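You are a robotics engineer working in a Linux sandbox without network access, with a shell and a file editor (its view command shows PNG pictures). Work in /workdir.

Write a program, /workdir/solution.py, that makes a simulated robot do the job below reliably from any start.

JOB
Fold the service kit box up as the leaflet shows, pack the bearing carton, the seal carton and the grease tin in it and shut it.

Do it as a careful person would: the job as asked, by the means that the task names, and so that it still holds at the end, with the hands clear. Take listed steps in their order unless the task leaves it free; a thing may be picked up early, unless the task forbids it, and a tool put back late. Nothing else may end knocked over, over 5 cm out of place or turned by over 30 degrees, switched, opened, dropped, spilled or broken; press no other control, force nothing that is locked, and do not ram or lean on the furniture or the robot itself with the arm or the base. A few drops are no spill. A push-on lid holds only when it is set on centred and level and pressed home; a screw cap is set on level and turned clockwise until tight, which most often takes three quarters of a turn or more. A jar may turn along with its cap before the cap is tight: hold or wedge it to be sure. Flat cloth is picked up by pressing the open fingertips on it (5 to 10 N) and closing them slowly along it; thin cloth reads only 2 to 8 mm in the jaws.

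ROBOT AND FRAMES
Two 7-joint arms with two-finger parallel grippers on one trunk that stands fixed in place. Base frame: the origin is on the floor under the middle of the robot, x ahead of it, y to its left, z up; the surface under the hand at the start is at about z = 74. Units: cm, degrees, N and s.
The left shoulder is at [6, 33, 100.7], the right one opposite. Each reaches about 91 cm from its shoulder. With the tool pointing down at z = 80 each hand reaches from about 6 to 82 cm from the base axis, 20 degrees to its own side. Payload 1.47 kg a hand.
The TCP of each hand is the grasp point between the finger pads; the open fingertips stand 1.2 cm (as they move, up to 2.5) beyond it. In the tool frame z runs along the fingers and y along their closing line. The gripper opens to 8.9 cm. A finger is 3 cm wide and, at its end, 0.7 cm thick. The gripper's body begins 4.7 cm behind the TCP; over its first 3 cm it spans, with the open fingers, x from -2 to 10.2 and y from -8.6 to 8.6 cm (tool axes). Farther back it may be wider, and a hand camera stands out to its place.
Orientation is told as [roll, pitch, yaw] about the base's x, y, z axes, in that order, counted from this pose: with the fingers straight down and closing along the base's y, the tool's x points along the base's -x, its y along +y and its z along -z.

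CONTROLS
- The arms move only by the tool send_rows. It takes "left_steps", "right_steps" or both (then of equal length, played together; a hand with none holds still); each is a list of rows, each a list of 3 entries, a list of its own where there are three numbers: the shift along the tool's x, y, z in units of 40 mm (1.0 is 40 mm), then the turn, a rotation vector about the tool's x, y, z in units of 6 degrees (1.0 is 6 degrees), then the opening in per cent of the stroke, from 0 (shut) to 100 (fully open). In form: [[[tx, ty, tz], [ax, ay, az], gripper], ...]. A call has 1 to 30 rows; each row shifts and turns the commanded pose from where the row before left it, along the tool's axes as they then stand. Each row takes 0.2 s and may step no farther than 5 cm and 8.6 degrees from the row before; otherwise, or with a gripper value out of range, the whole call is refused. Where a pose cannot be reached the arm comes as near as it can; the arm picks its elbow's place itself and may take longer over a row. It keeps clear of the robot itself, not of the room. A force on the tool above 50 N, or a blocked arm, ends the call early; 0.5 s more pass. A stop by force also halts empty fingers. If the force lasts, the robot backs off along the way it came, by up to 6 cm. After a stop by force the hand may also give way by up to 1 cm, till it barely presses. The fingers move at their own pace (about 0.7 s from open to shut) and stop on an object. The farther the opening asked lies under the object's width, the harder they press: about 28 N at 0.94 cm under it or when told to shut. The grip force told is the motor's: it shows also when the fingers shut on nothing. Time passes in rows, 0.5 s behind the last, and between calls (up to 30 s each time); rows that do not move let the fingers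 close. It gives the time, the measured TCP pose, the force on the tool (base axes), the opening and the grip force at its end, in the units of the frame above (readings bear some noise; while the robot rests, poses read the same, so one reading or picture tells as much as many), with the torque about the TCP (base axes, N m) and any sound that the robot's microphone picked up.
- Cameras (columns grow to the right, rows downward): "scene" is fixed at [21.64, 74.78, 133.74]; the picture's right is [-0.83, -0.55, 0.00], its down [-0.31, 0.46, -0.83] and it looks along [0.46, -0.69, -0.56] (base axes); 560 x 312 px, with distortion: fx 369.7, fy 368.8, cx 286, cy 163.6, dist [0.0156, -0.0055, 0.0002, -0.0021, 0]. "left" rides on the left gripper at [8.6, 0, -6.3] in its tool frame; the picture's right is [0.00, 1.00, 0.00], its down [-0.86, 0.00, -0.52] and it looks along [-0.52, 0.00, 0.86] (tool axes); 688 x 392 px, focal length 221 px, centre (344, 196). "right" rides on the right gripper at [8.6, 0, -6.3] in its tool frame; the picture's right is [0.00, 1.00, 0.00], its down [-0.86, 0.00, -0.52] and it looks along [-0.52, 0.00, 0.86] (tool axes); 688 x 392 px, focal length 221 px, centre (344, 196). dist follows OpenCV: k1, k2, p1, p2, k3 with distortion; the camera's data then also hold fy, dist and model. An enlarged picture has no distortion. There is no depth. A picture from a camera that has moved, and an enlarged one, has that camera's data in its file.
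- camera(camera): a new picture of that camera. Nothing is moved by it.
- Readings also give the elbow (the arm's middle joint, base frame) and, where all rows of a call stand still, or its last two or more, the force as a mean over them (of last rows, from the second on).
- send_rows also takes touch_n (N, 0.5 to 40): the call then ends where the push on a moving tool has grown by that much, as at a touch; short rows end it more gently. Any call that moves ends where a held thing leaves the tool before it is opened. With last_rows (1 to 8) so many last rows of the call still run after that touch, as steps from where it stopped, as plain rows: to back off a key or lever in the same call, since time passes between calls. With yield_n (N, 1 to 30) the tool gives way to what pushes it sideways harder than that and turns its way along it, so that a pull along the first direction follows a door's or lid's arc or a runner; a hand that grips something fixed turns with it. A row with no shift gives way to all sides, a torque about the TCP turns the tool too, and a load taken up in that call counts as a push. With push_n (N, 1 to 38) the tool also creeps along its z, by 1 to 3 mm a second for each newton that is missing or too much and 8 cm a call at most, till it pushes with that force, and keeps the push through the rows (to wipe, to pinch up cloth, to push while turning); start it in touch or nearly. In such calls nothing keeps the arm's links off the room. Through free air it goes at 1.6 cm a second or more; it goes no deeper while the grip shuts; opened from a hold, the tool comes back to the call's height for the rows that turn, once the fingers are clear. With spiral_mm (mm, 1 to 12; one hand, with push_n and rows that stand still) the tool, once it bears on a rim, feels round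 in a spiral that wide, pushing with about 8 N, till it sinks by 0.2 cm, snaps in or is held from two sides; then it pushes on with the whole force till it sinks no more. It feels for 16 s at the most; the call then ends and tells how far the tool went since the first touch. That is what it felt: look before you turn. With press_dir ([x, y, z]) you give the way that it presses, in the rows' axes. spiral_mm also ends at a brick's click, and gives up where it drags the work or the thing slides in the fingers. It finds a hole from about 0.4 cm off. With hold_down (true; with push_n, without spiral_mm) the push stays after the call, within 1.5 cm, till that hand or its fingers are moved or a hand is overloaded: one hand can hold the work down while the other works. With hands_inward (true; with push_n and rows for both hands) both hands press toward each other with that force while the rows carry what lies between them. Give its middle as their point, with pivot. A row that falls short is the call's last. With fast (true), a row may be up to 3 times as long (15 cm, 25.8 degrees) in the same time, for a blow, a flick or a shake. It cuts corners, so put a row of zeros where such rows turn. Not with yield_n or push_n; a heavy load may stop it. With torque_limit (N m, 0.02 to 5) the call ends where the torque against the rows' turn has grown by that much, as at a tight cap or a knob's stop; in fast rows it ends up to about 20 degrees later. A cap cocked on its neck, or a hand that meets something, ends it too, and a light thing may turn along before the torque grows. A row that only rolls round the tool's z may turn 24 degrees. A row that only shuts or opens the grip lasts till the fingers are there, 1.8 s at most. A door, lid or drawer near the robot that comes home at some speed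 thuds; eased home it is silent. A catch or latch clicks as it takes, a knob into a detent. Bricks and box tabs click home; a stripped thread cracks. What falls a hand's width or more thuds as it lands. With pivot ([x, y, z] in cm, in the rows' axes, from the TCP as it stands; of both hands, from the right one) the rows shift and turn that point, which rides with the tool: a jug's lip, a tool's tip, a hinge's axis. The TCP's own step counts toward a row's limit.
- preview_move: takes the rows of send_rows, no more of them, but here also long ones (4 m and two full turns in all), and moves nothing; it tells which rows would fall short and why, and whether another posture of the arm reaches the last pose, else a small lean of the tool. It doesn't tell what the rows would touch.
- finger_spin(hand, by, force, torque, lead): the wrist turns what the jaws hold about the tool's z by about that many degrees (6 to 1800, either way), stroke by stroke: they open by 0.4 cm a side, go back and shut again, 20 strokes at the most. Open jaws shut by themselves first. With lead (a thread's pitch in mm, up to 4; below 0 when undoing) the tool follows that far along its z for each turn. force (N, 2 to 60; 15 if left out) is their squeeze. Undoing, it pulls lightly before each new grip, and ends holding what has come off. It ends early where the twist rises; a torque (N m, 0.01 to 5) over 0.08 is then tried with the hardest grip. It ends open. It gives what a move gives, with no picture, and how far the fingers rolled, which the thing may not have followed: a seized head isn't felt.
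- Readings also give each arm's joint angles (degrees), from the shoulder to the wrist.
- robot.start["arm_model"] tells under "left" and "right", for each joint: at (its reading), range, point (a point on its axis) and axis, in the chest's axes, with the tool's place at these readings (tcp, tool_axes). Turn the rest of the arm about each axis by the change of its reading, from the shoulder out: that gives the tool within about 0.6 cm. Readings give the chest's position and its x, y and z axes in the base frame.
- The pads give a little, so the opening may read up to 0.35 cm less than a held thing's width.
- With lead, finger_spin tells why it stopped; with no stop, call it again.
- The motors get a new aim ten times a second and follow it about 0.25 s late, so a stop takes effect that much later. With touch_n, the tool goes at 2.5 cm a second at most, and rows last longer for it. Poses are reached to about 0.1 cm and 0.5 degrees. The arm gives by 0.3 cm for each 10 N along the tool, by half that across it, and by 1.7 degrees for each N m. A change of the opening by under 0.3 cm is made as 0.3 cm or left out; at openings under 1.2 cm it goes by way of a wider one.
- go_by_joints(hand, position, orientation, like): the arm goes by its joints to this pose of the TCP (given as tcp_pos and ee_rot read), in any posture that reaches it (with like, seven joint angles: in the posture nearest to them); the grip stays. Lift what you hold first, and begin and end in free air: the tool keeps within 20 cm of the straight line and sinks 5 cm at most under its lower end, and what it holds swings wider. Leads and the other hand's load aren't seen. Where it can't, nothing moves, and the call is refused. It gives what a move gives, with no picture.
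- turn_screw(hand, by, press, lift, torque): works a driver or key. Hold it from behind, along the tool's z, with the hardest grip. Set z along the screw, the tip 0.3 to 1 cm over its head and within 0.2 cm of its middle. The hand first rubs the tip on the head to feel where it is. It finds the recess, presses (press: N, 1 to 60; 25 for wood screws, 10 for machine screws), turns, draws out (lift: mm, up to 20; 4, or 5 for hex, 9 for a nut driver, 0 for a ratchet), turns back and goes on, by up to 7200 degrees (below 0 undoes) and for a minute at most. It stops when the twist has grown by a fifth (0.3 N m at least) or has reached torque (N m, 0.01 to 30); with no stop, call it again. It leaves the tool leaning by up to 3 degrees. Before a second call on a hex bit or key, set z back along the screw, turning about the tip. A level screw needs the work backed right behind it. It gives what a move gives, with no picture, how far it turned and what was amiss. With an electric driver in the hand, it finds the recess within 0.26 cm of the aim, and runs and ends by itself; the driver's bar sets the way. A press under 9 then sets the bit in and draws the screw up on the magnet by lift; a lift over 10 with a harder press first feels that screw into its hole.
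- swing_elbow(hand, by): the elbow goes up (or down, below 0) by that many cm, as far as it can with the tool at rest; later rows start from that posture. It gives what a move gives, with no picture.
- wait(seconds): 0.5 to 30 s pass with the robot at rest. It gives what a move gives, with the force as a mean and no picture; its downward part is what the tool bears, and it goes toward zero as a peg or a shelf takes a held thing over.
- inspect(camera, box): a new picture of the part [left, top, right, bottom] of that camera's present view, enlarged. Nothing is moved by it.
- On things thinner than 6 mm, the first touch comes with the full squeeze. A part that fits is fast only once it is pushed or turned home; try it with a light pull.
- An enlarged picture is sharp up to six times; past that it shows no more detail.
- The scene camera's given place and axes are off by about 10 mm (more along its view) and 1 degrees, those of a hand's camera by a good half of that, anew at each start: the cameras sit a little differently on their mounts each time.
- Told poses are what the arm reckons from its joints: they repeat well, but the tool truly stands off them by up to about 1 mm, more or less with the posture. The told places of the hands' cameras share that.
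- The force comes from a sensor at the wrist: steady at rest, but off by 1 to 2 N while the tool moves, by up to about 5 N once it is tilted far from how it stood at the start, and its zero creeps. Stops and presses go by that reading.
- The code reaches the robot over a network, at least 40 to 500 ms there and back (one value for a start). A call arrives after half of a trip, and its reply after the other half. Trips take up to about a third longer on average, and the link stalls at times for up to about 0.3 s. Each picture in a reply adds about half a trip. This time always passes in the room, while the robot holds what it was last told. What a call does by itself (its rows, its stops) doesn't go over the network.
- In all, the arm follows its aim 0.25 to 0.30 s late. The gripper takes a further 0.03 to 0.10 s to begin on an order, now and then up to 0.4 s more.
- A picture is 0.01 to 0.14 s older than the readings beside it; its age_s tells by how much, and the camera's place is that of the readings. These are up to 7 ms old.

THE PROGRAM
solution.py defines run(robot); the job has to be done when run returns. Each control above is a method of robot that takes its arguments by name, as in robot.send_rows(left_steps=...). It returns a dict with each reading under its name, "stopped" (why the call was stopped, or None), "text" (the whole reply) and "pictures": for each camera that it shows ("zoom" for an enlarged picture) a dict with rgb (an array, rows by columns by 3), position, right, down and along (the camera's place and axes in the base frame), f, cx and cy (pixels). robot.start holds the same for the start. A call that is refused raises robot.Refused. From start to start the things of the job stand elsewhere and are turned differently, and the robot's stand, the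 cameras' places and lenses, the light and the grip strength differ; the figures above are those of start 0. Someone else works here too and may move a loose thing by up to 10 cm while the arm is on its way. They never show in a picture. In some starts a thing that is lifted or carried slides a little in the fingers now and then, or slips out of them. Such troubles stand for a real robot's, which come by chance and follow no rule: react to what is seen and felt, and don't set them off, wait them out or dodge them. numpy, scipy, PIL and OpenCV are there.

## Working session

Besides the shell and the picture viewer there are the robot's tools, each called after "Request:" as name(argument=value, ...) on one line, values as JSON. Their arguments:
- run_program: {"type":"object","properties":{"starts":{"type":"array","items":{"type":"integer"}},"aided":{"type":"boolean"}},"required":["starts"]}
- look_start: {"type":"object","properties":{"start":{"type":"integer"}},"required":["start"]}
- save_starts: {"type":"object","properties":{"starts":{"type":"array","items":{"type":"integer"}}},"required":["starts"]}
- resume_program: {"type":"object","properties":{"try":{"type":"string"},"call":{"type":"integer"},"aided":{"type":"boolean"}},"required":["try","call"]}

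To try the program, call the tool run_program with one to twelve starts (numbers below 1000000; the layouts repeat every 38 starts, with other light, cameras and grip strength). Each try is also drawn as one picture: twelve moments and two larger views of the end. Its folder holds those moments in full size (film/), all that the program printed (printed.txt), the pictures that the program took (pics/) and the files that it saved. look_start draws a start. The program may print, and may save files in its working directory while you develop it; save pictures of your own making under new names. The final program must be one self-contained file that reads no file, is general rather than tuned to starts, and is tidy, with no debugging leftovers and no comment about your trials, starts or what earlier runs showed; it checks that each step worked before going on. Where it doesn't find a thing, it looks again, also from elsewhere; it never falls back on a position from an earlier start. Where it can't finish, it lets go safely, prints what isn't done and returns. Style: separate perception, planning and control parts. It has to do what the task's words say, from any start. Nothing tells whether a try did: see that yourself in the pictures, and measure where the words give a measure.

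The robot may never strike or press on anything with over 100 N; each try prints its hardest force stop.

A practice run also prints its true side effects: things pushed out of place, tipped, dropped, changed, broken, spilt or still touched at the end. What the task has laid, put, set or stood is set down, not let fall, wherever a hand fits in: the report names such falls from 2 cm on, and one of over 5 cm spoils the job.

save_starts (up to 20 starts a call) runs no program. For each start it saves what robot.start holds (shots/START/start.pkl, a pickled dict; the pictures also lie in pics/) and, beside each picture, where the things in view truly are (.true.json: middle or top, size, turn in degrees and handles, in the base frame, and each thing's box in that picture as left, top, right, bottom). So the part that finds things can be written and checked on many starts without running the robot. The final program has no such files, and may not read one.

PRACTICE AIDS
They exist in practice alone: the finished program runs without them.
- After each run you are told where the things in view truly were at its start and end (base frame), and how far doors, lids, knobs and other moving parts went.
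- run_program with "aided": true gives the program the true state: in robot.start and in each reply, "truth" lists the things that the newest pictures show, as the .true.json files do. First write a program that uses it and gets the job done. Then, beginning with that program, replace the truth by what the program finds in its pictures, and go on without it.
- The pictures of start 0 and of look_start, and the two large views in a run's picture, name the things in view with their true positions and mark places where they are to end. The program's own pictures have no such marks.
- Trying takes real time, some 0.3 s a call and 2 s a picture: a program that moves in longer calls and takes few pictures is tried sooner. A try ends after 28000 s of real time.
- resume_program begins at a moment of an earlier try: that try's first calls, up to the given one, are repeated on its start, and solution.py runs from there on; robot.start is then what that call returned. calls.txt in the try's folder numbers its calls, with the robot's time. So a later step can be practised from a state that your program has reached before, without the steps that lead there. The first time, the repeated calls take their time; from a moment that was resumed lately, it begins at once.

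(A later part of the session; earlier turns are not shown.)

```bash
cd /workdir && cat src/d_see.py
```

```text
# ======================================================================
# Perception
# ======================================================================

def sample(image, pixels):
    """Read an image at pixel places; outside it reads zero."""
    pixels = np.clip(pixels - 0.5, -9, 9999).astype(np.float32)
    grid = pixels if pixels.ndim == 3 else pixels[None]
    return cv2.remap(image.astype(np.float32), grid[..., 0], grid[..., 1], cv2.INTER_LINEAR).reshape(pixels.shape[:-1])


class Picture:
    """A hand camera's picture with its colour classes. The mount is that camera's correction."""

    def __init__(self, data, mount):
        self.mount = mount
        self.told = np.array(data["position"], float), np.column_stack([data[k] for k in ("right", "down", "along")])
        self.focal, self.centre = data["f"], vec(data["cx"], data["cy"])
        self.rgb = np.asarray(data["rgb"], np.float32)
        r, g, b = cv2.split(cv2.GaussianBlur(self.rgb, (0, 0), 0.6))
        self.table = (b > 1.2 * r + 3) & (b > 1.08 * g)
        self.card = (r > 30) & (b < 0.72 * r) & (b > 0.33 * g) & (g > 0.6 * r) & (g < 0.95 * r)
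        self.blueness = b - 0.5 * r

    def camera(self):
        position, axes = self.told
        return position + axes @ self.mount[:3], axes @ spun(np.radians(self.mount[3:]))

    def project(self, points):
        position, axes = self.camera()
        local = (points - position) @ axes
        return self.centre + self.focal * local[..., :2] / np.maximum(local[..., 2:], 0.05)

    def on_plane(self, pixels, z):
        position, axes = self.camera()
        ray = axes @ np.append((pixels - self.centre) / self.focal, 1)
        return position + ray * (z - position[2]) / min(ray[2], -1e-3)

    def blobs(self, kind):
        """The pixels of each patch that has this kind's colour, alone and with its label."""
        coloured = kind.colour(*cv2.split(self.rgb))
        foreign = cv2.morphologyEx(np.uint8(coloured | ~(self.table | self.card)), cv2.MORPH_OPEN, np.ones((4, 4)))
        for mask, gap in [(np.uint8(coloured), 5)] + [(foreign, 1)] * (not kind.round):
            count, labels = cv2.connectedComponents(cv2.dilate(mask, np.ones((gap, gap))))
            for label in np.nonzero(np.bincount(labels[coloured & (mask > 0)], minlength=count) > 25)[0]:
                yield np.argwhere((labels == label) & (mask > 0))[:, ::-1] + 0.5

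    def draw(self, solids):
        """The mask of some convex solids, each given by its corners."""
        mask = np.zeros(self.card.shape, np.uint8)
        for corners in solids:
            hull = cv2.convexHull(np.rint(8 * np.clip(self.project(corners) - 0.5, -3e4, 3e4)).astype(np.int32))
            cv2.fillConvexPoly(mask, hull, 1, shift=3)
        return mask


class Outline:
    """The box's outline as a picture should show it, matched with the edges between card and table."""

    def __init__(self, box, picture, reach):
        self.picture = picture
        names, points, pixels, normals = self.expected(box)
        steps = np.arange(-reach - 4, reach + 4.1, 0.5)
        line = pixels[:, None] + normals[:, None] * steps[:, None]
        blue, table, card = (sample(image, line) for image in (picture.blueness, picture.table, picture.card))
        inside, outside, middle = blue[:, 4:-12], blue[:, 12:-4], slice(8, -8)
        fitting = (table[:, 13:-3] > 0.9) & (card[:, :-16] + card[:, 4:-12] > 0.9) & (inside < 0.4 * outside)
        rise = (blue[:, 9:-7] - blue[:, 7:-9]) * fitting / (1 + (steps[middle] / reach) ** 2)
        best, rows = rise.argmax(1), np.arange(len(rise))
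        around = (rows[:, None], best[:, None] + np.arange(4, 13))
        level = (blue[around] - blue[around][:, :1]) / np.maximum(blue[around][:, -1:] - blue[around][:, :1], 1)
        offset = steps[middle][best] + 2.25 - 0.5 * np.clip(level, 0, 1).sum(1)
        found = rise[rows, best] > 3
        centre = len(steps) // 2
        wrong = ~found & ((table[:, centre - 6] > 0.9) | (card[:, centre + 6] > 0.9))
        self.found, self.wrong = int(found.sum()), int(wrong.sum())
        self.names, self.points, self.normals = names[found], points[found], normals[found]
        self.edges = (pixels * normals).sum(1)[found] + offset[found]

    def expected(self, box):
        """Points on the box's outline: their panels, flat places, pixels and outward directions."""
        picture, frames, corners = self.picture, box.frames(), box.corners()
        eye, axes = picture.camera()
        parts = []
        for name, (flat, normals) in RIMS.items():
            matrix, shift = frames[name]
            view = (eye - shift) @ matrix - flat - UP * CARD / 2
            flat = flat + UP * CARD * ((view[:, 2] > 0) != ((view * normals).sum(1) > 0))[:, None]
            world = flat @ matrix.T + shift
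            pixels = picture.project(world)
            across = (picture.project(world + 0.05 * np.cross(UP, normals) @ matrix.T) - pixels)[:, ::-1] * (1, -1)
            across /= np.linalg.norm(across, axis=1, keepdims=True) + 1e-9
            inner = picture.project(world + (corners[name].mean(0) - world) * 0.05)
            across *= np.sign(((pixels - inner) * across).sum(1, keepdims=True))
            ahead = ((world - eye) @ axes[:, 2] > 3) & (np.abs(pixels - picture.centre) < picture.centre - 6).all(1)
            parts.append((np.full(len(flat), name)[ahead], flat[ahead], pixels[ahead], across[ahead]))
        names, points, pixels, normals = map(np.concatenate, zip(*parts))
        names, points, pixels, normals = (np.concatenate([a, b]) for a, b in zip(
            (names, points, pixels, normals), (["base"], [vec(0, 0, 0)], [vec(-99, -99)], [vec(1, 0)])))
        mask = picture.draw(corners.values())
        free = sample(mask, pixels + 2 * normals) + sample(mask, pixels + 5 * normals) < 0.5
        return names[free], points[free], pixels[free], normals[free]

    def misses(self, frames):
        """How many pixels each matched point lies off its edge."""
        world = np.zeros_like(self.points)
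        for name in set(self.names):
            own = self.names == name
            world[own] = self.points[own] @ frames[name][0].T + frames[name][1]
        return (self.picture.project(world) * self.normals).sum(1) - self.edges


def fit_box(box, pictures, doubts, mounts=(), reaches=(12, 8, 5, 3, 2)):
    """Fit the box's place, the creases named in doubts (degrees) and the given camera mounts.

    Gives the box, the number of outline points that agree with it and the number that do not."""
    names = list(doubts)
    prior = np.concatenate([box.place, [box.angles[name] for name in names], np.zeros(6 * len(mounts))])
    spread = np.concatenate([(2, 2, 5), list(doubts.values()), np.full(6 * len(mounts), 0.6)])
    values = np.concatenate([prior[:3 + len(names)], *mounts])

    def apply(values):
        for mount, part in zip(mounts, values[3 + len(names):].reshape(-1, 6)):
            mount[:] = part
        return box.at(values[:3]).folded(dict(zip(names, values[3:])))

    def misses(values):
        frames = apply(values).frames()
        return np.concatenate([outline.misses(frames) for outline in outlines])

    for reach in reaches:
        outlines = [Outline(apply(values), picture, reach) for picture in pictures]
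        error = misses(values)
        slopes = np.array([(misses(values + 1e-3 * one) - error) / 1e-3 for one in np.eye(len(values))]).T
        change = np.zeros(len(values))
        for width in np.geomspace(reach, 0.25 * reach, 6):
            weighted = slopes.T / (1 + ((error + slopes @ change) / width) ** 2) ** 2
            change = np.linalg.solve(weighted @ slopes + np.diag(spread ** -2.0),
                                     (prior - values) / spread ** 2 - weighted @ error)
        values = values + change
    close = int((np.abs(misses(values)) < 1.2).sum())
    return apply(values), close, sum(outline.found + outline.wrong for outline in outlines) - close


class Ground:
    """A map of the table's plane: what the pictures show at each cell."""

    CELL = 0.5
    CORNER = vec(0, -70)
    SHAPE = 200, 280

    def __init__(self, pictures):
        cells = np.dstack([self.CORNER + self.CELL * np.indices(self.SHAPE).transpose(1, 2, 0), np.full(self.SHAPE, TABLE)])
        self.table, self.card = (sum(sample(getattr(picture, kind), picture.project(cells)) for picture in pictures)
                                 for kind in ("table", "card"))

    def places(self, box, yaws):
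        """Rough places at which the box's flat shape best matches the card on the map."""
        evidence = (self.card - self.table) / np.maximum(self.card + self.table, 1)
        evidence = cv2.copyMakeBorder(evidence.astype(np.float32), *[70] * 4, cv2.BORDER_CONSTANT)
        matches = []
        for yaw in yaws:
            shape = np.zeros((141, 141), np.uint8)
            for corners in box.at((0, 0, yaw)).corners().values():
                cv2.fillConvexPoly(shape, cv2.convexHull(np.rint(corners[:, 1::-1] / self.CELL + 70).astype(np.int32)), 1)
            scores = cv2.matchTemplate(evidence, 2.0 * np.float32(shape) - cv2.dilate(shape, np.ones((9, 9))), cv2.TM_CCORR)
            _, score, _, cell = cv2.minMaxLoc(scores)
            matches.append((score, *(self.CORNER + self.CELL * vec(*cell[::-1])), yaw))
        return max(matches)[1:]

    def clear(self, box, things):
        """The cells known to be table top: seen as such, or under the blank or a thing."""
        seen = cv2.morphologyEx(np.uint8(self.table > 0.5), cv2.MORPH_OPEN, np.ones((3, 3)))
        edge = np.argmax(seen[:, 30:-30].mean(1) > 0.4)
        covered = np.zeros_like(seen)
        for corners in [*box.corners().values(), *(thing.corners() for thing in things)]:
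            cv2.fillConvexPoly(covered, cv2.convexHull(self.cells(corners)[:, ::-1].astype(np.int32)), 1)
        known = cv2.morphologyEx(seen | cv2.dilate(covered, np.ones((5, 5))), cv2.MORPH_CLOSE, np.ones((7, 7)))
        known[:edge] = 0
        return known > 0, self.CORNER[0] + self.CELL * edge

    @classmethod
    def cells(cls, points):
        return np.clip(np.rint((points[..., :2] - cls.CORNER) / cls.CELL), 0, np.array(cls.SHAPE) - 1).astype(int)


Kind = namedtuple("Kind", "name width height round colour")
KINDS = (
    Kind("bearing carton", 5.0, 1.7, False, lambda r, g, b: (r > 1.75 * g) & (r > 1.6 * b) & (g < 1.5 * b + 8) & (r > 30)),
    Kind("seal carton", 4.4, 1.6, False, lambda r, g, b: (g > 1.25 * r + 2) & (g > 1.05 * b) & (g > 18)),
    Kind("grease tin", 4.5, 1.7, True, lambda r, g, b: (b < 0.45 * g) & (g - b > 0.7 * (r - b)) & (r > 80)),
)


class Thing:
    """One of the things to be packed, lying flat with the middle of its underside at foot."""

    def __init__(self, kind, foot, yaw):
        self.kind, self.foot, self.yaw = kind, np.array(foot, float), yaw

    def corners(self, coloured=False):
        """Its corners; if coloured, only those of its coloured part (of the tin, the lid)."""
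        kind = self.kind
        angles = self.yaw + (np.arange(0, 360, 10) if kind.round else np.arange(45, 360, 90))
        outline = np.c_[cos(angles), sin(angles)] * kind.width / (2 if kind.round else np.sqrt(2))
        return self.foot + prism(outline, kind.height - 0.1 if coloured and kind.round else 0, kind.height)


def find_thing(kind, pictures):
    """The thing of this kind that the pictures show most clearly, or None."""
    angles = np.arange(0, 360, 10)
    ways = np.array([cos(angles), sin(angles)])
    best, best_doubt = None, np.inf
    for picture in pictures:
        for pixels in picture.blobs(kind):
            extent = (pixels @ ways).max(0) + 0.4
            guess = picture.on_plane((pixels.min(0) + pixels.max(0)) / 2, TABLE + kind.height)
            scale = np.linalg.norm(guess - picture.camera()[0]) / picture.focal
            if not (5 < guess[0] < 100 and abs(guess[1]) < 70 and 2.5 < scale * np.ptp(pixels, axis=0).max() < 14):
                continue

            def misses(values):
                shown = picture.project(Thing(kind, values[:3], values[3]).corners(True))
                return np.append((shown @ ways).max(0) - extent, (values[2] - TABLE) / 0.15)

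            fit = min((least_squares(misses, [*guess[:2], TABLE, yaw], max_nfev=25)
                       for yaw in ((0,) if kind.round else (0, 30, 60))), key=lambda f: f.cost)
            miss = np.sqrt(np.mean(fit.fun ** 2))
            if miss < 0.8 + 0.06 / scale and (miss + 1) * scale < best_doubt:
                best, best_doubt = Thing(kind, fit.x[:3], fit.x[3]), (miss + 1) * scale
    return best


def scan_crease(box, name, pictures, low, high):
    """The angle of one crease at which the box covers most card and least table."""
    evidence = [np.float32(picture.card) - picture.table for picture in pictures]

    def score(angle):
        solids = box.folded({name: angle}).corners().values()
        return sum(shown[picture.draw(solids) > 0].sum() for picture, shown in zip(pictures, evidence))

    return max(np.arange(low, high + 1, 4.0), key=score)


def scan_ear(box, name, pictures):
    """The angle at which an ear's dark cut edge, or its outline on the table, is found."""
    flat = RIMS[name][0]
    flat = flat[(np.abs(flat[:, 0]) > 11.8) & (np.abs(flat[:, 1]) > EAR_V + 0.8)] + UP * CARD / 2
    angles, scores = np.arange(-64, 135, 2.0), 0
    edges = np.array([flat @ matrix.T + shift for matrix, shift in (box.folded({name: a}).frames()[name] for a in angles)])
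    for picture in pictures:
        disc = cv2.getStructuringElement(cv2.MORPH_ELLIPSE, (11, 11))
        red = picture.rgb[..., 0]
        dark = 1 - red / (cv2.morphologyEx(red, cv2.MORPH_CLOSE, disc) + 10)
        dark *= cv2.dilate(np.uint8(picture.card), np.ones((5, 5))) * ~picture.table * (cv2.blur(red, (9, 9)) > 30)
        scores = scores + np.sqrt(sample(cv2.GaussianBlur(dark, (0, 0), 1.2), picture.project(edges))).mean(1)
    return angles[np.argmax(scores)]


class Eyes:
    """What the two hand cameras have shown of the box, the things and the table."""

    def __init__(self, robot):
        self.robot = robot
        self.mounts = {hand: np.zeros(6) for hand in HANDS}
        self.pictures = [Picture(robot.start["pictures"][hand], self.mounts[hand]) for hand in HANDS]
        self.box, self.things = None, {}
        self.clear, self.edge = None, None

    def take(self, hands=HANDS):
        self.pictures = [Picture(self.robot.camera(camera=hand)["pictures"][hand], self.mounts[hand]) for hand in hands]
        return self.pictures

    def find_blank(self, pictures):
        """Find the flat blank, and learn from it how the cameras sit. Tells whether all pictures agree."""
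        ground, fits = Ground(pictures), []
        for lid_side in (1, -1):
            box = Box((0, 0, 0), lid_side)
            for mount in self.mounts.values():
                mount[:] = 0
            box, good, bad = fit_box(box.at(ground.places(box, range(-90, 90, 5))), pictures, {},
                                     list(self.mounts.values()), (14, 12, 8, 5, 3, 2, 2))
            fits.append((good - bad, good, bad, box, [mount.copy() for mount in self.mounts.values()]))
        _, good, bad, self.box, mounts = max(fits, key=lambda fit: fit[0])
        for mount, value in zip(self.mounts.values(), mounts):
            mount[:] = value
        return good > 100 and bad < 0.15 * good

    def map_table(self, pictures):
        self.find_things(pictures)
        self.clear, self.edge = Ground(pictures).clear(self.box, self.things.values())

    def find_things(self, pictures):
        found = {kind.name: find_thing(kind, pictures) for kind in KINDS}
        found = {name: thing for name, thing in found.items() if thing}
        self.things.update(found)
        return found

    def follow_box(self, scans=()):
        """Bring the box up to date with the newest pictures. Scans: (crease, lowest, highest angle).

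        Tells whether the pictures bear it out."""
        pictures, known = self.pictures, self.box
        doubts = {name: 4.0 for name, angle in known.angles.items() if angle and "ear" not in name}
        doubts.update({name: 12.0 for name, _, _ in scans})
        for search in (False, True):
            box = known.at(Ground(pictures).places(known, known.place[2] + np.arange(-40, 41, 4))) if search else known
            for _ in range(2 if scans else 1):
                for name, low, high in scans:
                    box = box.folded({name: scan_crease(box, name, pictures, low, high)})
                box, good, bad = fit_box(box, pictures, doubts, reaches=(16, 10, 6, 3, 2))
            self.agreement = good, bad
            if good > 30 and bad < 0.35 * good:
                self.box = box
                return True
        return False

    def measure_ear(self, name):
        self.box = self.box.folded({name: scan_ear(self.box, name, self.pictures)})
```

```bash
cd /workdir && cat src/e_plan.py src/g_job.py
```

```text
# ======================================================================
# Planning: tool poses at the box
# ======================================================================

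class Crease:
    """A cross-section through a level crease: s runs inward from it and z up from the table."""

    def __init__(self, origin, inward, camera, length):
        self.origin, self.inward, self.camera, self.length = origin, inward, camera, length

    def direction(self, q):
        return self.inward * q[0] + UP * q[1]

    def point(self, q):
        return self.origin + self.direction(q)

    def section(self, point):
        return vec((point - self.origin) @ self.inward, point[2] - self.origin[2])

    @staticmethod
    def on(angle, radius, out=CARD / 2):
        """A point on the outer face of the panel when it is folded by this angle."""
        return vec(-radius * cos(angle) - out * sin(angle), CARD / 2 + radius * sin(angle) - out * cos(angle))

    def grip(self, q, tilt=0.0, opening=0.0, offset=0.0):
        """The pose with the point that lies offset cm inward along the line of the fingertips at q."""
        axes = tool_axes(-self.inward * sin(tilt) - UP * cos(tilt), self.camera)
        return tips_at(self.point(np.array(q) - offset * vec(cos(tilt), -sin(tilt))), axes, opening)

    def prod(self, q):
        """The pose with the inner corner of the shut fingertips at q."""
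        return self.grip(q, offset=TIP_THICKNESS)

    def span(self, outer, inner):
        """The pose with one fingertip at each of two points."""
        gap = np.array(inner) - outer
        return self.grip(outer, -np.degrees(np.arctan2(gap[1], gap[0])), np.linalg.norm(gap), -np.linalg.norm(gap) / 2)


def crease_of(box, name):
    """The cross-section in which a panel is raised, with the camera on the working hand's side."""
    panel = PANELS[name]
    along, camera, length = {"side": ((0, -3), (0, -1), WALL), "wing": ((0, 22), (0, 1), WING_DEPTH),
                             "wall": ((0, 0), (1, 0), 8.15), "flap": ((0, 0), (1, 0), FLAP_DEPTH)}[name.split()[-1]]
    return Crease(box.point(*(panel.hinge[:2] + along)), -box.direction(*panel.outward), box.direction(*camera), length)


def leaning(box, lean, camera):
    """Tool axes with the wrist leaning by (u, v) for each cm of height and the camera toward (u, v)."""
    return tool_axes(-UP - box.direction(*lean), box.direction(*camera))


def pressing(box, spot, lean, camera):
    """The pose in which the lowest corner of the shut fingertips stands on a spot."""
    axes = leaning(box, lean, camera)
    return tips_at(box.point(*spot), axes, 0.0, -TIP_HALF_WIDTH * np.sign(axes[2, 0]) * (abs(axes[2, 0]) > 0.02))


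def astride_side(box, k, v, lean, opening, outward=0.0):
    """The pose for pinching a side, leaning by degrees toward +v; outward tilts it with the side."""
    axes = leaning(box, (0, np.tan(np.radians(lean))), (0, np.sign(lean)))
    pose = tips_at(box.point(k * SIDE_U, v, 1.5 + TIP_HALF_WIDTH * abs(sin(lean))), axes, opening)
    return tilted_with_side(box, k, pose, outward)


def tilted_with_side(box, k, pose, degrees):
    return swung(pose, box.point(k * SIDE_U, 0, CARD / 2), np.cross(UP, box.direction(k, 0)), degrees)


def astride_front(box, k, opening):
    """The pose for pinching the front wall at one end, leaning toward that end."""
    return tips_at(box.point(6 * k, -EAR_V, 2.1), leaning(box, (0.36 * k, 0), (1, 0)), opening)


def behind_ear(box, k, e, angle, gap=0.0):
    """The pose with one finger's back on an ear at this angle; past 90 the other finger backs the side."""
    hinge, axes = vec(k * SIDE_U, e * EAR_V), leaning(box, (0, 0), (0, e))
    along, outer = vec(-k * sin(angle), e * cos(angle)), vec(k * cos(angle), e * sin(angle))
    finger = hinge + 2.7 * along + outer * (CARD / 2 + gap + np.abs(outer) @ (TIP_THICKNESS / 2, TIP_HALF_WIDTH))
    face = finger[0] + k * TIP_THICKNESS / 2
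    if angle > 90:
        opening = max(k * (hinge[0] - face) + CARD / 2 + np.interp(angle, (95, 125), (1.5, 0.05)) + gap, 0.3)
    else:
        opening = np.interp(angle, (0, 50), (1.5, 4.05 + gap))
    middle = box.point(face + k * opening / 2, finger[1], 2.3)
    return tips_at(tilted_with_side(box, k, (middle, axes), EAR_LEAN)[0],
                   tilted_with_side(box, k, (middle, axes), np.interp(angle, (60, 120), (0, EAR_LEAN)))[1], opening)


def behind_lid(box, wall, lid, radius, lean, gap=0.0):
    """The pose with the shut fingertips on the outside of the lid, radius cm from its crease."""
    along, outer = vec(0, cos(wall + lid), sin(wall + lid)), vec(0, sin(wall + lid), -cos(wall + lid))
    crease = vec(0, FRONT_V + WALL * cos(wall), CARD / 2 + WALL * sin(wall))
    axes = leaning(box, (0, np.tan(np.radians(lean))), (0, -1))
    stand_off = CARD / 2 + gap + TIP_HALF_WIDTH * abs(axes[:, 0] @ box.direction(*outer))
    return tips_at(box.point(*(crease + radius * along + stand_off * outer)), axes)


# ======================================================================
# Planning: the work place, and ways for the blank and the things
# ======================================================================

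EAR_LEAN = 7.0
SLOTS = {"bearing carton": (-3.6, -2.6), "seal carton": (3.6, -2.6), "grease tin": (0.0, 4.0)}
BLANK = (-13.0, -16.6), (13.0, 30.3)
WORK_ZONE = (-19.0, -28.0), (19.0, 39.0)
LID_ZONE = (-14.5, 5.0), (14.5, 36.0)
LOW_CARRY, WALL_CARRY = 2.6, 4.75


def outside(points, zone):
    """How far points lie outside a rectangular zone; below zero inside it."""
    low, high = np.array(zone)
    beyond = np.maximum(low - points[..., :len(low)], points[..., :len(low)] - high)
    return np.linalg.norm(np.maximum(beyond, 0), axis=-1) + np.minimum(beyond.max(-1), 0)


class Bench:
    """The free room on the table, and the plans that depend on it."""

    def __init__(self, clear, edge):
        self.edge = edge
        self.room = cv2.distanceTransform(np.uint8(clear), cv2.DIST_L2, 5) * Ground.CELL
        cells = Ground.CORNER + Ground.CELL * np.argwhere(cv2.dilate(np.uint8(clear), np.ones((3, 3))) > clear)
        self.fence = cells[(cells[:, 0] > edge + 25) & (np.abs(cells[:, 1]) < 52)]

    def room_at(self, points):
        return self.room[tuple(Ground.cells(points).T)]

    def work_place(self, lid_side):
        """Where the blank is folded: square to the robot, between both arms and clear of the leaflet."""
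        ahead = self.fence[np.abs(self.fence[:, 1] - 2 * lid_side) < 24, 0]
        return vec(max(min(53.0, ahead.min(initial=99) - 22.5), self.edge + 14.7), -5.5 * lid_side, 0)

    def slide(self, box, goal):
        """Places on the way to the goal that keep the blank off the leaflet and on the table."""
        def way(pull, share):
            middle = box.place + (goal - box.place) * share + vec(pull, 0, 0)
            return [*np.linspace(box.place, middle, 9)[1:], *np.linspace(middle, goal, 13)[1:]]

        def cost(places):
            boxes = [box.at(place) for place in places]
            gap = min(outside(b.local(np.c_[self.fence, self.fence[:, :1]]), BLANK).min(initial=9) for b in boxes)
            nearest = min(b.point(u, v)[0] for b in boxes for u, v in ((-5, -3), (-5, 20)))
            return -10 * min(gap, 3) + 10 * max(self.edge + 2 - nearest, 0) + np.abs(np.diff(places, axis=0)[:, 0]).sum() / 10

        return min((way(pull, share) for pull in (0, -3, -6)
                    for share in ((0.4, 0.4, 0.4), (0.8, 0, 0), (0, 0, 0.8), (0.8, 0, 0.8))), key=cost)

    def in_the_way(self, points, boxes):
        """Which points lie in the work zone of the last box or in the sweep of the others."""
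        return np.any([outside(boxes[-1].local(points), WORK_ZONE) < 0]
                      + [outside(box.local(points), BLANK) < 4.5 for box in boxes], axis=0)

    def free_spot(self, thing, others, boxes):
        """The nearest spot to which a thing can be put aside."""
        spots = np.array([(x, y, TABLE) for x in range(30, 67, 2) for y in range(-54, 55, 2)], float)
        good = self.room_at(spots) > 6.5
        for shift in (vec(0, 2.5, 0), vec(0, -2.5, 0), vec(2.5, 0, 0), vec(-2.5, 0, 0)):
            good &= ~self.in_the_way(spots + shift, boxes)
        for other in others:
            good &= np.linalg.norm(spots - other.foot, axis=1) > 10.5
        if not good.any():
            raise Trouble(f"there is no room to put the {thing.kind.name} aside")
        return spots[good][np.linalg.norm(spots[good] - thing.foot, axis=1).argmin()]

    def carry_ways(self, box, start, end):
        """Ways for a thing's foot, the best first: low over the table, round the raised lid, else over it."""
        corners = [box.point(15 * k, v) for k in (1, -1) for v in (36.5, 4.5)]
        vias = [[], [vec(end[0], start[1], TABLE)], corners[:2], corners[1:2], corners[2:], corners[3:]]
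        ways = []
        for via in vias:
            stops = [start, *via, end]
            points = np.vstack([np.linspace(a, b, int(np.linalg.norm(b - a) / 2.5) + 2) for a, b in zip(stops, stops[1:])])
            local, far = box.local(points), np.linalg.norm(points - start, axis=1) > 6
            near_walls = outside(local, BLANK if box.angles["back wall"] < 8 else ((-9.5, -8.5), (9.5, 9))) < 8
            points[:, 2] = TABLE + np.where(near_walls & (box.angles["far side"] > 8), WALL_CARRY, LOW_CARRY)
            over_lid = box.angles["back wall"] >= 8 and (outside(local, LID_ZONE) < 0).any()
            if over_lid:
                points[:, 2] = TABLE + 7 + 19 * sin(box.angles["back wall"])
            tight = np.maximum(4.5 - self.room_at(points[far]), 0).max(initial=0)
            ways.append((2.5 * len(points) + 200 * over_lid + 30 * tight, len(ways), points))
        return [points for _, _, points in sorted(ways)]

    def obstacles(self, box, others):
        frames = box.frames()
        clouds = [flat @ frames[name][0].T + frames[name][1] for name, (flat, _) in RIMS.items()]
        clouds = [cloud[cloud[:, 2] > TABLE + 0.6] for cloud in clouds]
        clouds += [np.c_[self.fence + (0.2 * z, 0), np.full(len(self.fence), TABLE + z)] for z in (1, 6, 11, 16)]
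        for other in others:
            top = other.corners()[len(other.corners()) // 2:]
            clouds += [top + (np.roll(top, 1, 0) - top) * share for share in (0, 0.25, 0.5, 0.75)]
        return np.vstack(clouds)


def holding(foot, yaw, lean, width):
    """The pose that holds a thing of this width low down by its sides, leaning about the closing line."""
    axes = turn(UP, yaw) @ tool_axes(vec(sin(lean), 0, -cos(lean)), vec(-1, 0, 0))
    return tips_at(foot + UP * (0.25 + TIP_HALF_WIDTH * sin(lean)), axes, width)


def hand_clearance(pose, opening, obstacles):
    """The least distance from the open hand to any of these points."""
    local = (obstacles - pose[0]) @ pose[1]
    local[:, 1] = np.abs(local[:, 1])
    parts = (((-1.5, opening / 2, -1), (1.5, opening / 2 + 1, 2.5)), ((-1.6, 0, -4.7), (1.6, opening / 2 + 3.2, -1)),
             ((-2, -1, -9), (10.2, 8.6, -4.7)), ((-5, -1, -25), (5, 5, -9)))
    return min(outside(local, part).min(initial=9) for part in parts)


def plan_transfer(arms, bench, box, thing, others, goal, goal_yaw):
    """Choose the hand, the grip and the way for taking a thing to a goal: (arm, yaw, lean, way)."""
    width, obstacles = thing.kind.width, bench.obstacles(box, others)
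    yaws = range(-90, 91, 30) if thing.kind.round else wrap(thing.yaw, 90) + np.arange(-90, 91, 90)
    grips = sorted(((yaw, lean) for yaw in yaws for lean in (0, 10, 18)), key=lambda grip: (
        abs(grip[0]) / 200 + grip[1] / 100
        - min(hand_clearance(holding(thing.foot, *grip, width), width + 2, obstacles), 1.5)))
    for way in bench.carry_ways(box, thing.foot, goal):
        for arm in sorted(arms, key=lambda arm: -arm.side * (thing.foot[1] + goal[1])):
            for yaw, lean in grips:
                end_yaw = yaw if goal_yaw is None else goal_yaw
                poses = [holding(thing.foot + UP * z, yaw, lean, width) for z in (0, 9)]
                poses += [holding(point, end_yaw, lean, width) for point in (goal, *way[3::3])]
                if all(arm.model.posture(pose[0] + vec(1, 0, 0), pose[1]) is not None for pose in poses):
                    return arm, yaw, lean, way
    raise Trouble(f"the {thing.kind.name} is out of reach")


# ======================================================================
# The job: its steps, each checked and tried again
# ======================================================================

class Job(Hands):
    """Folding the box in the leaflet's order, packing it and shutting it."""

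    def __init__(self, robot):
        super().__init__(robot)
        self.kept = 0.5
        self.ear_kept = None

    def steps(self):
        return [("find the blank", self.survey),
                ("fold the sides up", self.fold_sides),
                ("fold the ears in", self.fold_ears),
                ("roll the front wall over and lock it", self.fold_front),
                ("fold the wings and the flap", self.fold_lid_parts),
                ("fold the back wall", self.fold_back),
                ("pack the cartons and the tin", self.pack),
                ("shut the lid", self.shut)]

    def angle(self, name):
        return self.box.angles[name]

    def until(self, done, action, tries, what):
        """Repeat an action until its result is seen; after trouble, free the hands and look anew."""
        for trial in range(tries):
            if done():
                return
            try:
                action(trial)
            except Trouble as trouble:
                print(f"{what}: {trouble}")
                self.stand_back()
                self.look(*[(name, -2, 130) for name in PANELS if name in what and "ear" not in what and name != "base"])
        if not done():
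            raise Trouble(f"{what} did not work")

    def stand_back(self):
        for arm in sorted(self.arms, key=lambda arm: bool(arm.duty)):
            arm.let_go()
            arm.rise(HOVER + 2)
        for arm in self.arms:
            self.park(arm)

    def square_up(self, slack=(2.0, 2.5, 6.0)):
        """Have the box at the work place, with none of the things in the way."""
        def goal():
            return self.bench.work_place(self.box.lid_side)

        def boxes():
            return [self.box] + [self.box.at(place) for place in self.bench.slide(self.box, goal())]

        def in_the_way():
            swept = boxes()
            return [thing.kind for thing in self.eyes.things.values() if self.bench.in_the_way(thing.foot, swept)]

        def tidy(_):
            if in_the_way():
                self.transfer(in_the_way()[0], lambda thing, others: self.bench.free_spot(thing, others, boxes()))
                self.stand_back()
                self.look()
                self.eyes.find_things(self.eyes.pictures)
            else:
                self.stand_back()
                self.drag(goal())

        for kind in KINDS:
            if kind.name not in self.eyes.things:
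                self.find(kind)
        self.until(lambda: (np.abs(self.box.place - goal()) < slack).all() and not in_the_way(), tidy, 12, "making room")

    # ------------------------------------------------------------------ the panels

    def break_crease(self, name):
        """New creases are too stiff to be lifted: pin the panel and turn the rest of the box about it."""
        front, back = self.front, self.back
        k = -1 if "near" in name else 1
        if name == "far side":
            self.hold(back, (11, 1.5, CARD), (0, 0.35), 30)
            self.heave(front)
            self.step_back(front, -16)
            back.let_go()
        elif name == "near side":
            self.hold(back, (-11, 1.5, CARD), (0, 0.35), 30)
            self.pinch(front, lambda box, opening: astride_side(box, 1, -4, -20, opening))
            self.tip_over(front, name, 36)
        elif name == "front wall":
            self.hold(front, (2, -10, CARD), (0, -0.6), 30)
            self.pinch(back, lambda box, opening: astride_side(box, -1, 3, 30, opening))
            self.tip_over(back, name, 48)
        elif name == "back wall":
            self.hold(back, (-1, 10.2, CARD), (0, 0.8), 24, (1, 0))
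            self.pinch(front, lambda box, opening: astride_side(box, -1, -4, -35, opening))
            self.tip_over(front, name, 60)
        elif name == "flap":
            self.hold(back, (0, 29, CARD), (0, 0.35), 24, (1, 0))
            self.pinch(front, lambda box, opening: astride_side(box, -1, 0, -20, opening))
            self.tip_over(front, name, 43)
        else:
            self.hold(back, (10.5 * k, 20, CARD), (0.12 * k, 0.3), 24)
            self.pinch(front, lambda box, opening: astride_front(box, -k, opening))
            self.tip_over(front, name, 37, 0.6)
        self.stand_back()
        self.look((name, -2, 42))

    def hold_for(self, name):
        """Hold the box down with the hand that does not work on this panel; gives the one that does."""
        if "wing" in name or name == "flap":
            self.hold(self.front, (0, 15.5, CARD), (0, -0.45), 30)
            return self.back
        self.hold(self.back, (0, 4, CARD), (0, 0.4), 30)
        return self.front

    def look_after(self, arm, *scans):
        self.step_back(arm, -16 if arm is self.front else 34)
        self.look(*scans)

    def raise_panel(self, name):
        """Bring a panel from flat to the slant at which it rests once it has been upright."""
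        def advance(trial):
            if self.angle(name) < (7 if trial < 3 else 12):
                self.break_crease(name)
                return
            arm = self.hold_for(name)
            self.lift(arm, name, (2 if name == "front wall" else 4.5) + 0.7 * trial)
            self.look_after(arm, (name, 2, 74))

        self.until(lambda: self.angle(name) > 30, advance, 8, f"raising the {name}")

    def stand_up(self, name):
        """Overbend a panel, harder each time, till it rests upright."""
        self.raise_panel(name)
        if self.angle(name) < 70:
            self.kept = self.angle(name) / 90
        efforts = [(125, 0, 0), (138, 0, 0), (150, 0, 0), (150, 14, 3), (150, 28, 12), (150, 38, 28)]
        first = int(np.interp(self.kept, (0.5, 0.53, 0.58, 0.63, 0.68), (4.5, 3.5, 2.5, 1.5, 0.5))) - ("wing" in name)
        for effort in efforts[max(first, 0):]:
            if self.angle(name) > 88:
                return
            arm = self.hold_for(name)
            self.until(lambda: arm.duty == effort, lambda _: self.bend(arm, name, effort), 2, f"folding the {name}")
            arm.duty = None
        if self.angle(name) < 78:
            raise Trouble(f"the {name} does not stay up")

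    def bend(self, arm, name, effort):
        self.hold_for(name)
        self.overbend(arm, name, *effort)
        self.look_after(arm, (name, 34, 126))
        arm.duty = effort

    def fold_sides(self):
        self.square_up((1.0, 1.5, 2.5))
        for name in ("far side", "near side"):
            self.stand_up(name)
            self.eyes.box = self.box.folded({name.replace("side", f"{end} ear"): -40 for end in ENDS.values()})
            for end in ENDS.values():
                self.eyes.measure_ear(name.replace("side", f"{end} ear"))

    def fold_ears(self):
        self.stand_back()
        self.look()
        self.square_up()
        self.ear_kept = 1.06 * self.kept
        for k, side in SIDES.items():
            for e, end in ENDS.items():
                name = f"{side} {end} ear"
                self.until(lambda: self.angle(name) > 64, lambda trial: self.turn_ear(k, e, name, trial), 4, f"folding the {name}")

    def turn_ear(self, k, e, name, trial):
        arm = self.back if e > 0 else self.front
        holder = self.other(arm)
        self.pinch(holder, lambda box, opening: astride_side(box, k, -2.5 * e, -22 * e, opening, EAR_LEAN),
                   lambda box, opening: astride_side(box, k, -2.5 * e, -22 * e, opening, -1))
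        self.eyes.box = self.box.folded({f"{SIDES[k]} side": 90 - EAR_LEAN})
        peak = min(80 / self.ear_kept + 8 * trial, 168)
        self.fold_ear(arm, k, e, -55 if self.angle(name) < 25 else 0, peak, 60)
        for hand in (arm, holder):
            self.step_back(hand, 17 if hand is self.back else -17, 13)
        self.look((f"{SIDES[k]} side", 70, 118))
        self.eyes.measure_ear(name)

    def fold_front(self):
        self.stand_back()
        self.look()
        self.square_up()
        self.raise_panel("front wall")
        self.locked = False
        self.until(lambda: self.locked, self.roll_and_lock, 6, "locking the front wall")

    def roll_and_lock(self, trial):
        arm = self.hold_for("front wall")
        if self.angle("front wall") < 75 and self.angle("wall top") + self.angle("inner wall") < 28:
            self.hook_front(arm, 105 + 8 * trial)
            self.look_after(arm, ("wall top", 0, 80), ("front wall", 22, 70))
            return
        if self.angle("front wall") < 75:
            self.roll_front(arm)
            self.eyes.box = self.box.folded({"wall top": 80, "inner wall": 98})
            self.look_after(arm, ("front wall", 30, 94))
        if self.angle("front wall") < 75:
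            self.eyes.box = self.box.folded({"wall top": 54})
            self.look(("inner wall", -4, 90), ("front wall", 30, 74))
            return
        clicks = self.rig.clicks
        height = self.seat_front(arm)
        self.eyes.box = self.box.folded({"wall top": 90, "inner wall": 89})
        self.look_after(arm, ("front wall", 30, 94))
        self.locked = self.angle("front wall") > 82 and (self.rig.clicks > clicks or height < 4.2)

    def fold_lid_parts(self):
        self.stand_back()
        self.look()
        self.square_up()
        for name in ("near wing", "far wing", "flap"):
            self.until(lambda: self.angle(name) > 7, lambda _: self.break_crease(name), 3, f"breaking the {name}")
        for name in ("near wing", "far wing"):
            self.stand_up(name)
        self.raise_panel("flap")

    def fold_back(self):
        self.stand_back()
        self.look()
        self.square_up()
        self.until(lambda: self.angle("back wall") > 12, lambda _: self.break_crease("back wall"), 3, "breaking the back wall")

    # ------------------------------------------------------------------ packing and shutting

    def packed(self, kind):
        thing = self.eyes.things[kind.name]
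        return (outside(self.box.local(thing.corners()), ((-7.6, -6.9), (7.6, 7.7))) < 0).all()

    def pack(self):
        def put_in(_):
            kind = next(kind for kind in KINDS if not self.packed(kind))
            self.transfer(kind, lambda thing, others: self.box.point(*SLOTS[kind.name], CARD), self.box.place[2])
            self.stand_back()
            self.step_back(self.front, -6, 20)
            self.look()
            for kind in KINDS:
                self.find(kind)

        self.until(lambda: all(map(self.packed, KINDS)), put_in, 9, "packing")

    def shut(self):
        def close(_):
            self.shut_lid()
            self.eyes.box = self.box.folded({"back wall": 90, "lid": 92, "flap": 87})
            self.stand_back()
            self.look(("lid", 0, 96), ("back wall", 30, 94))

        self.until(lambda: self.angle("back wall") + self.angle("lid") > 174, close, 3, "shutting the lid and the back wall")


def run(robot):
    job = Job(robot)
    steps = job.steps()
    try:
        while steps:
            steps[0][1]()
            steps.pop(0)
        print("The box is folded, packed and shut.")
    except (Trouble, robot.Refused) as trouble:
        print(f"Stopped: {trouble}. Not done: {'; '.join(name for name, _ in steps)}.")
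        for arm in job.arms:
            arm.let_go()
            arm.rise(HOVER + 2)
```

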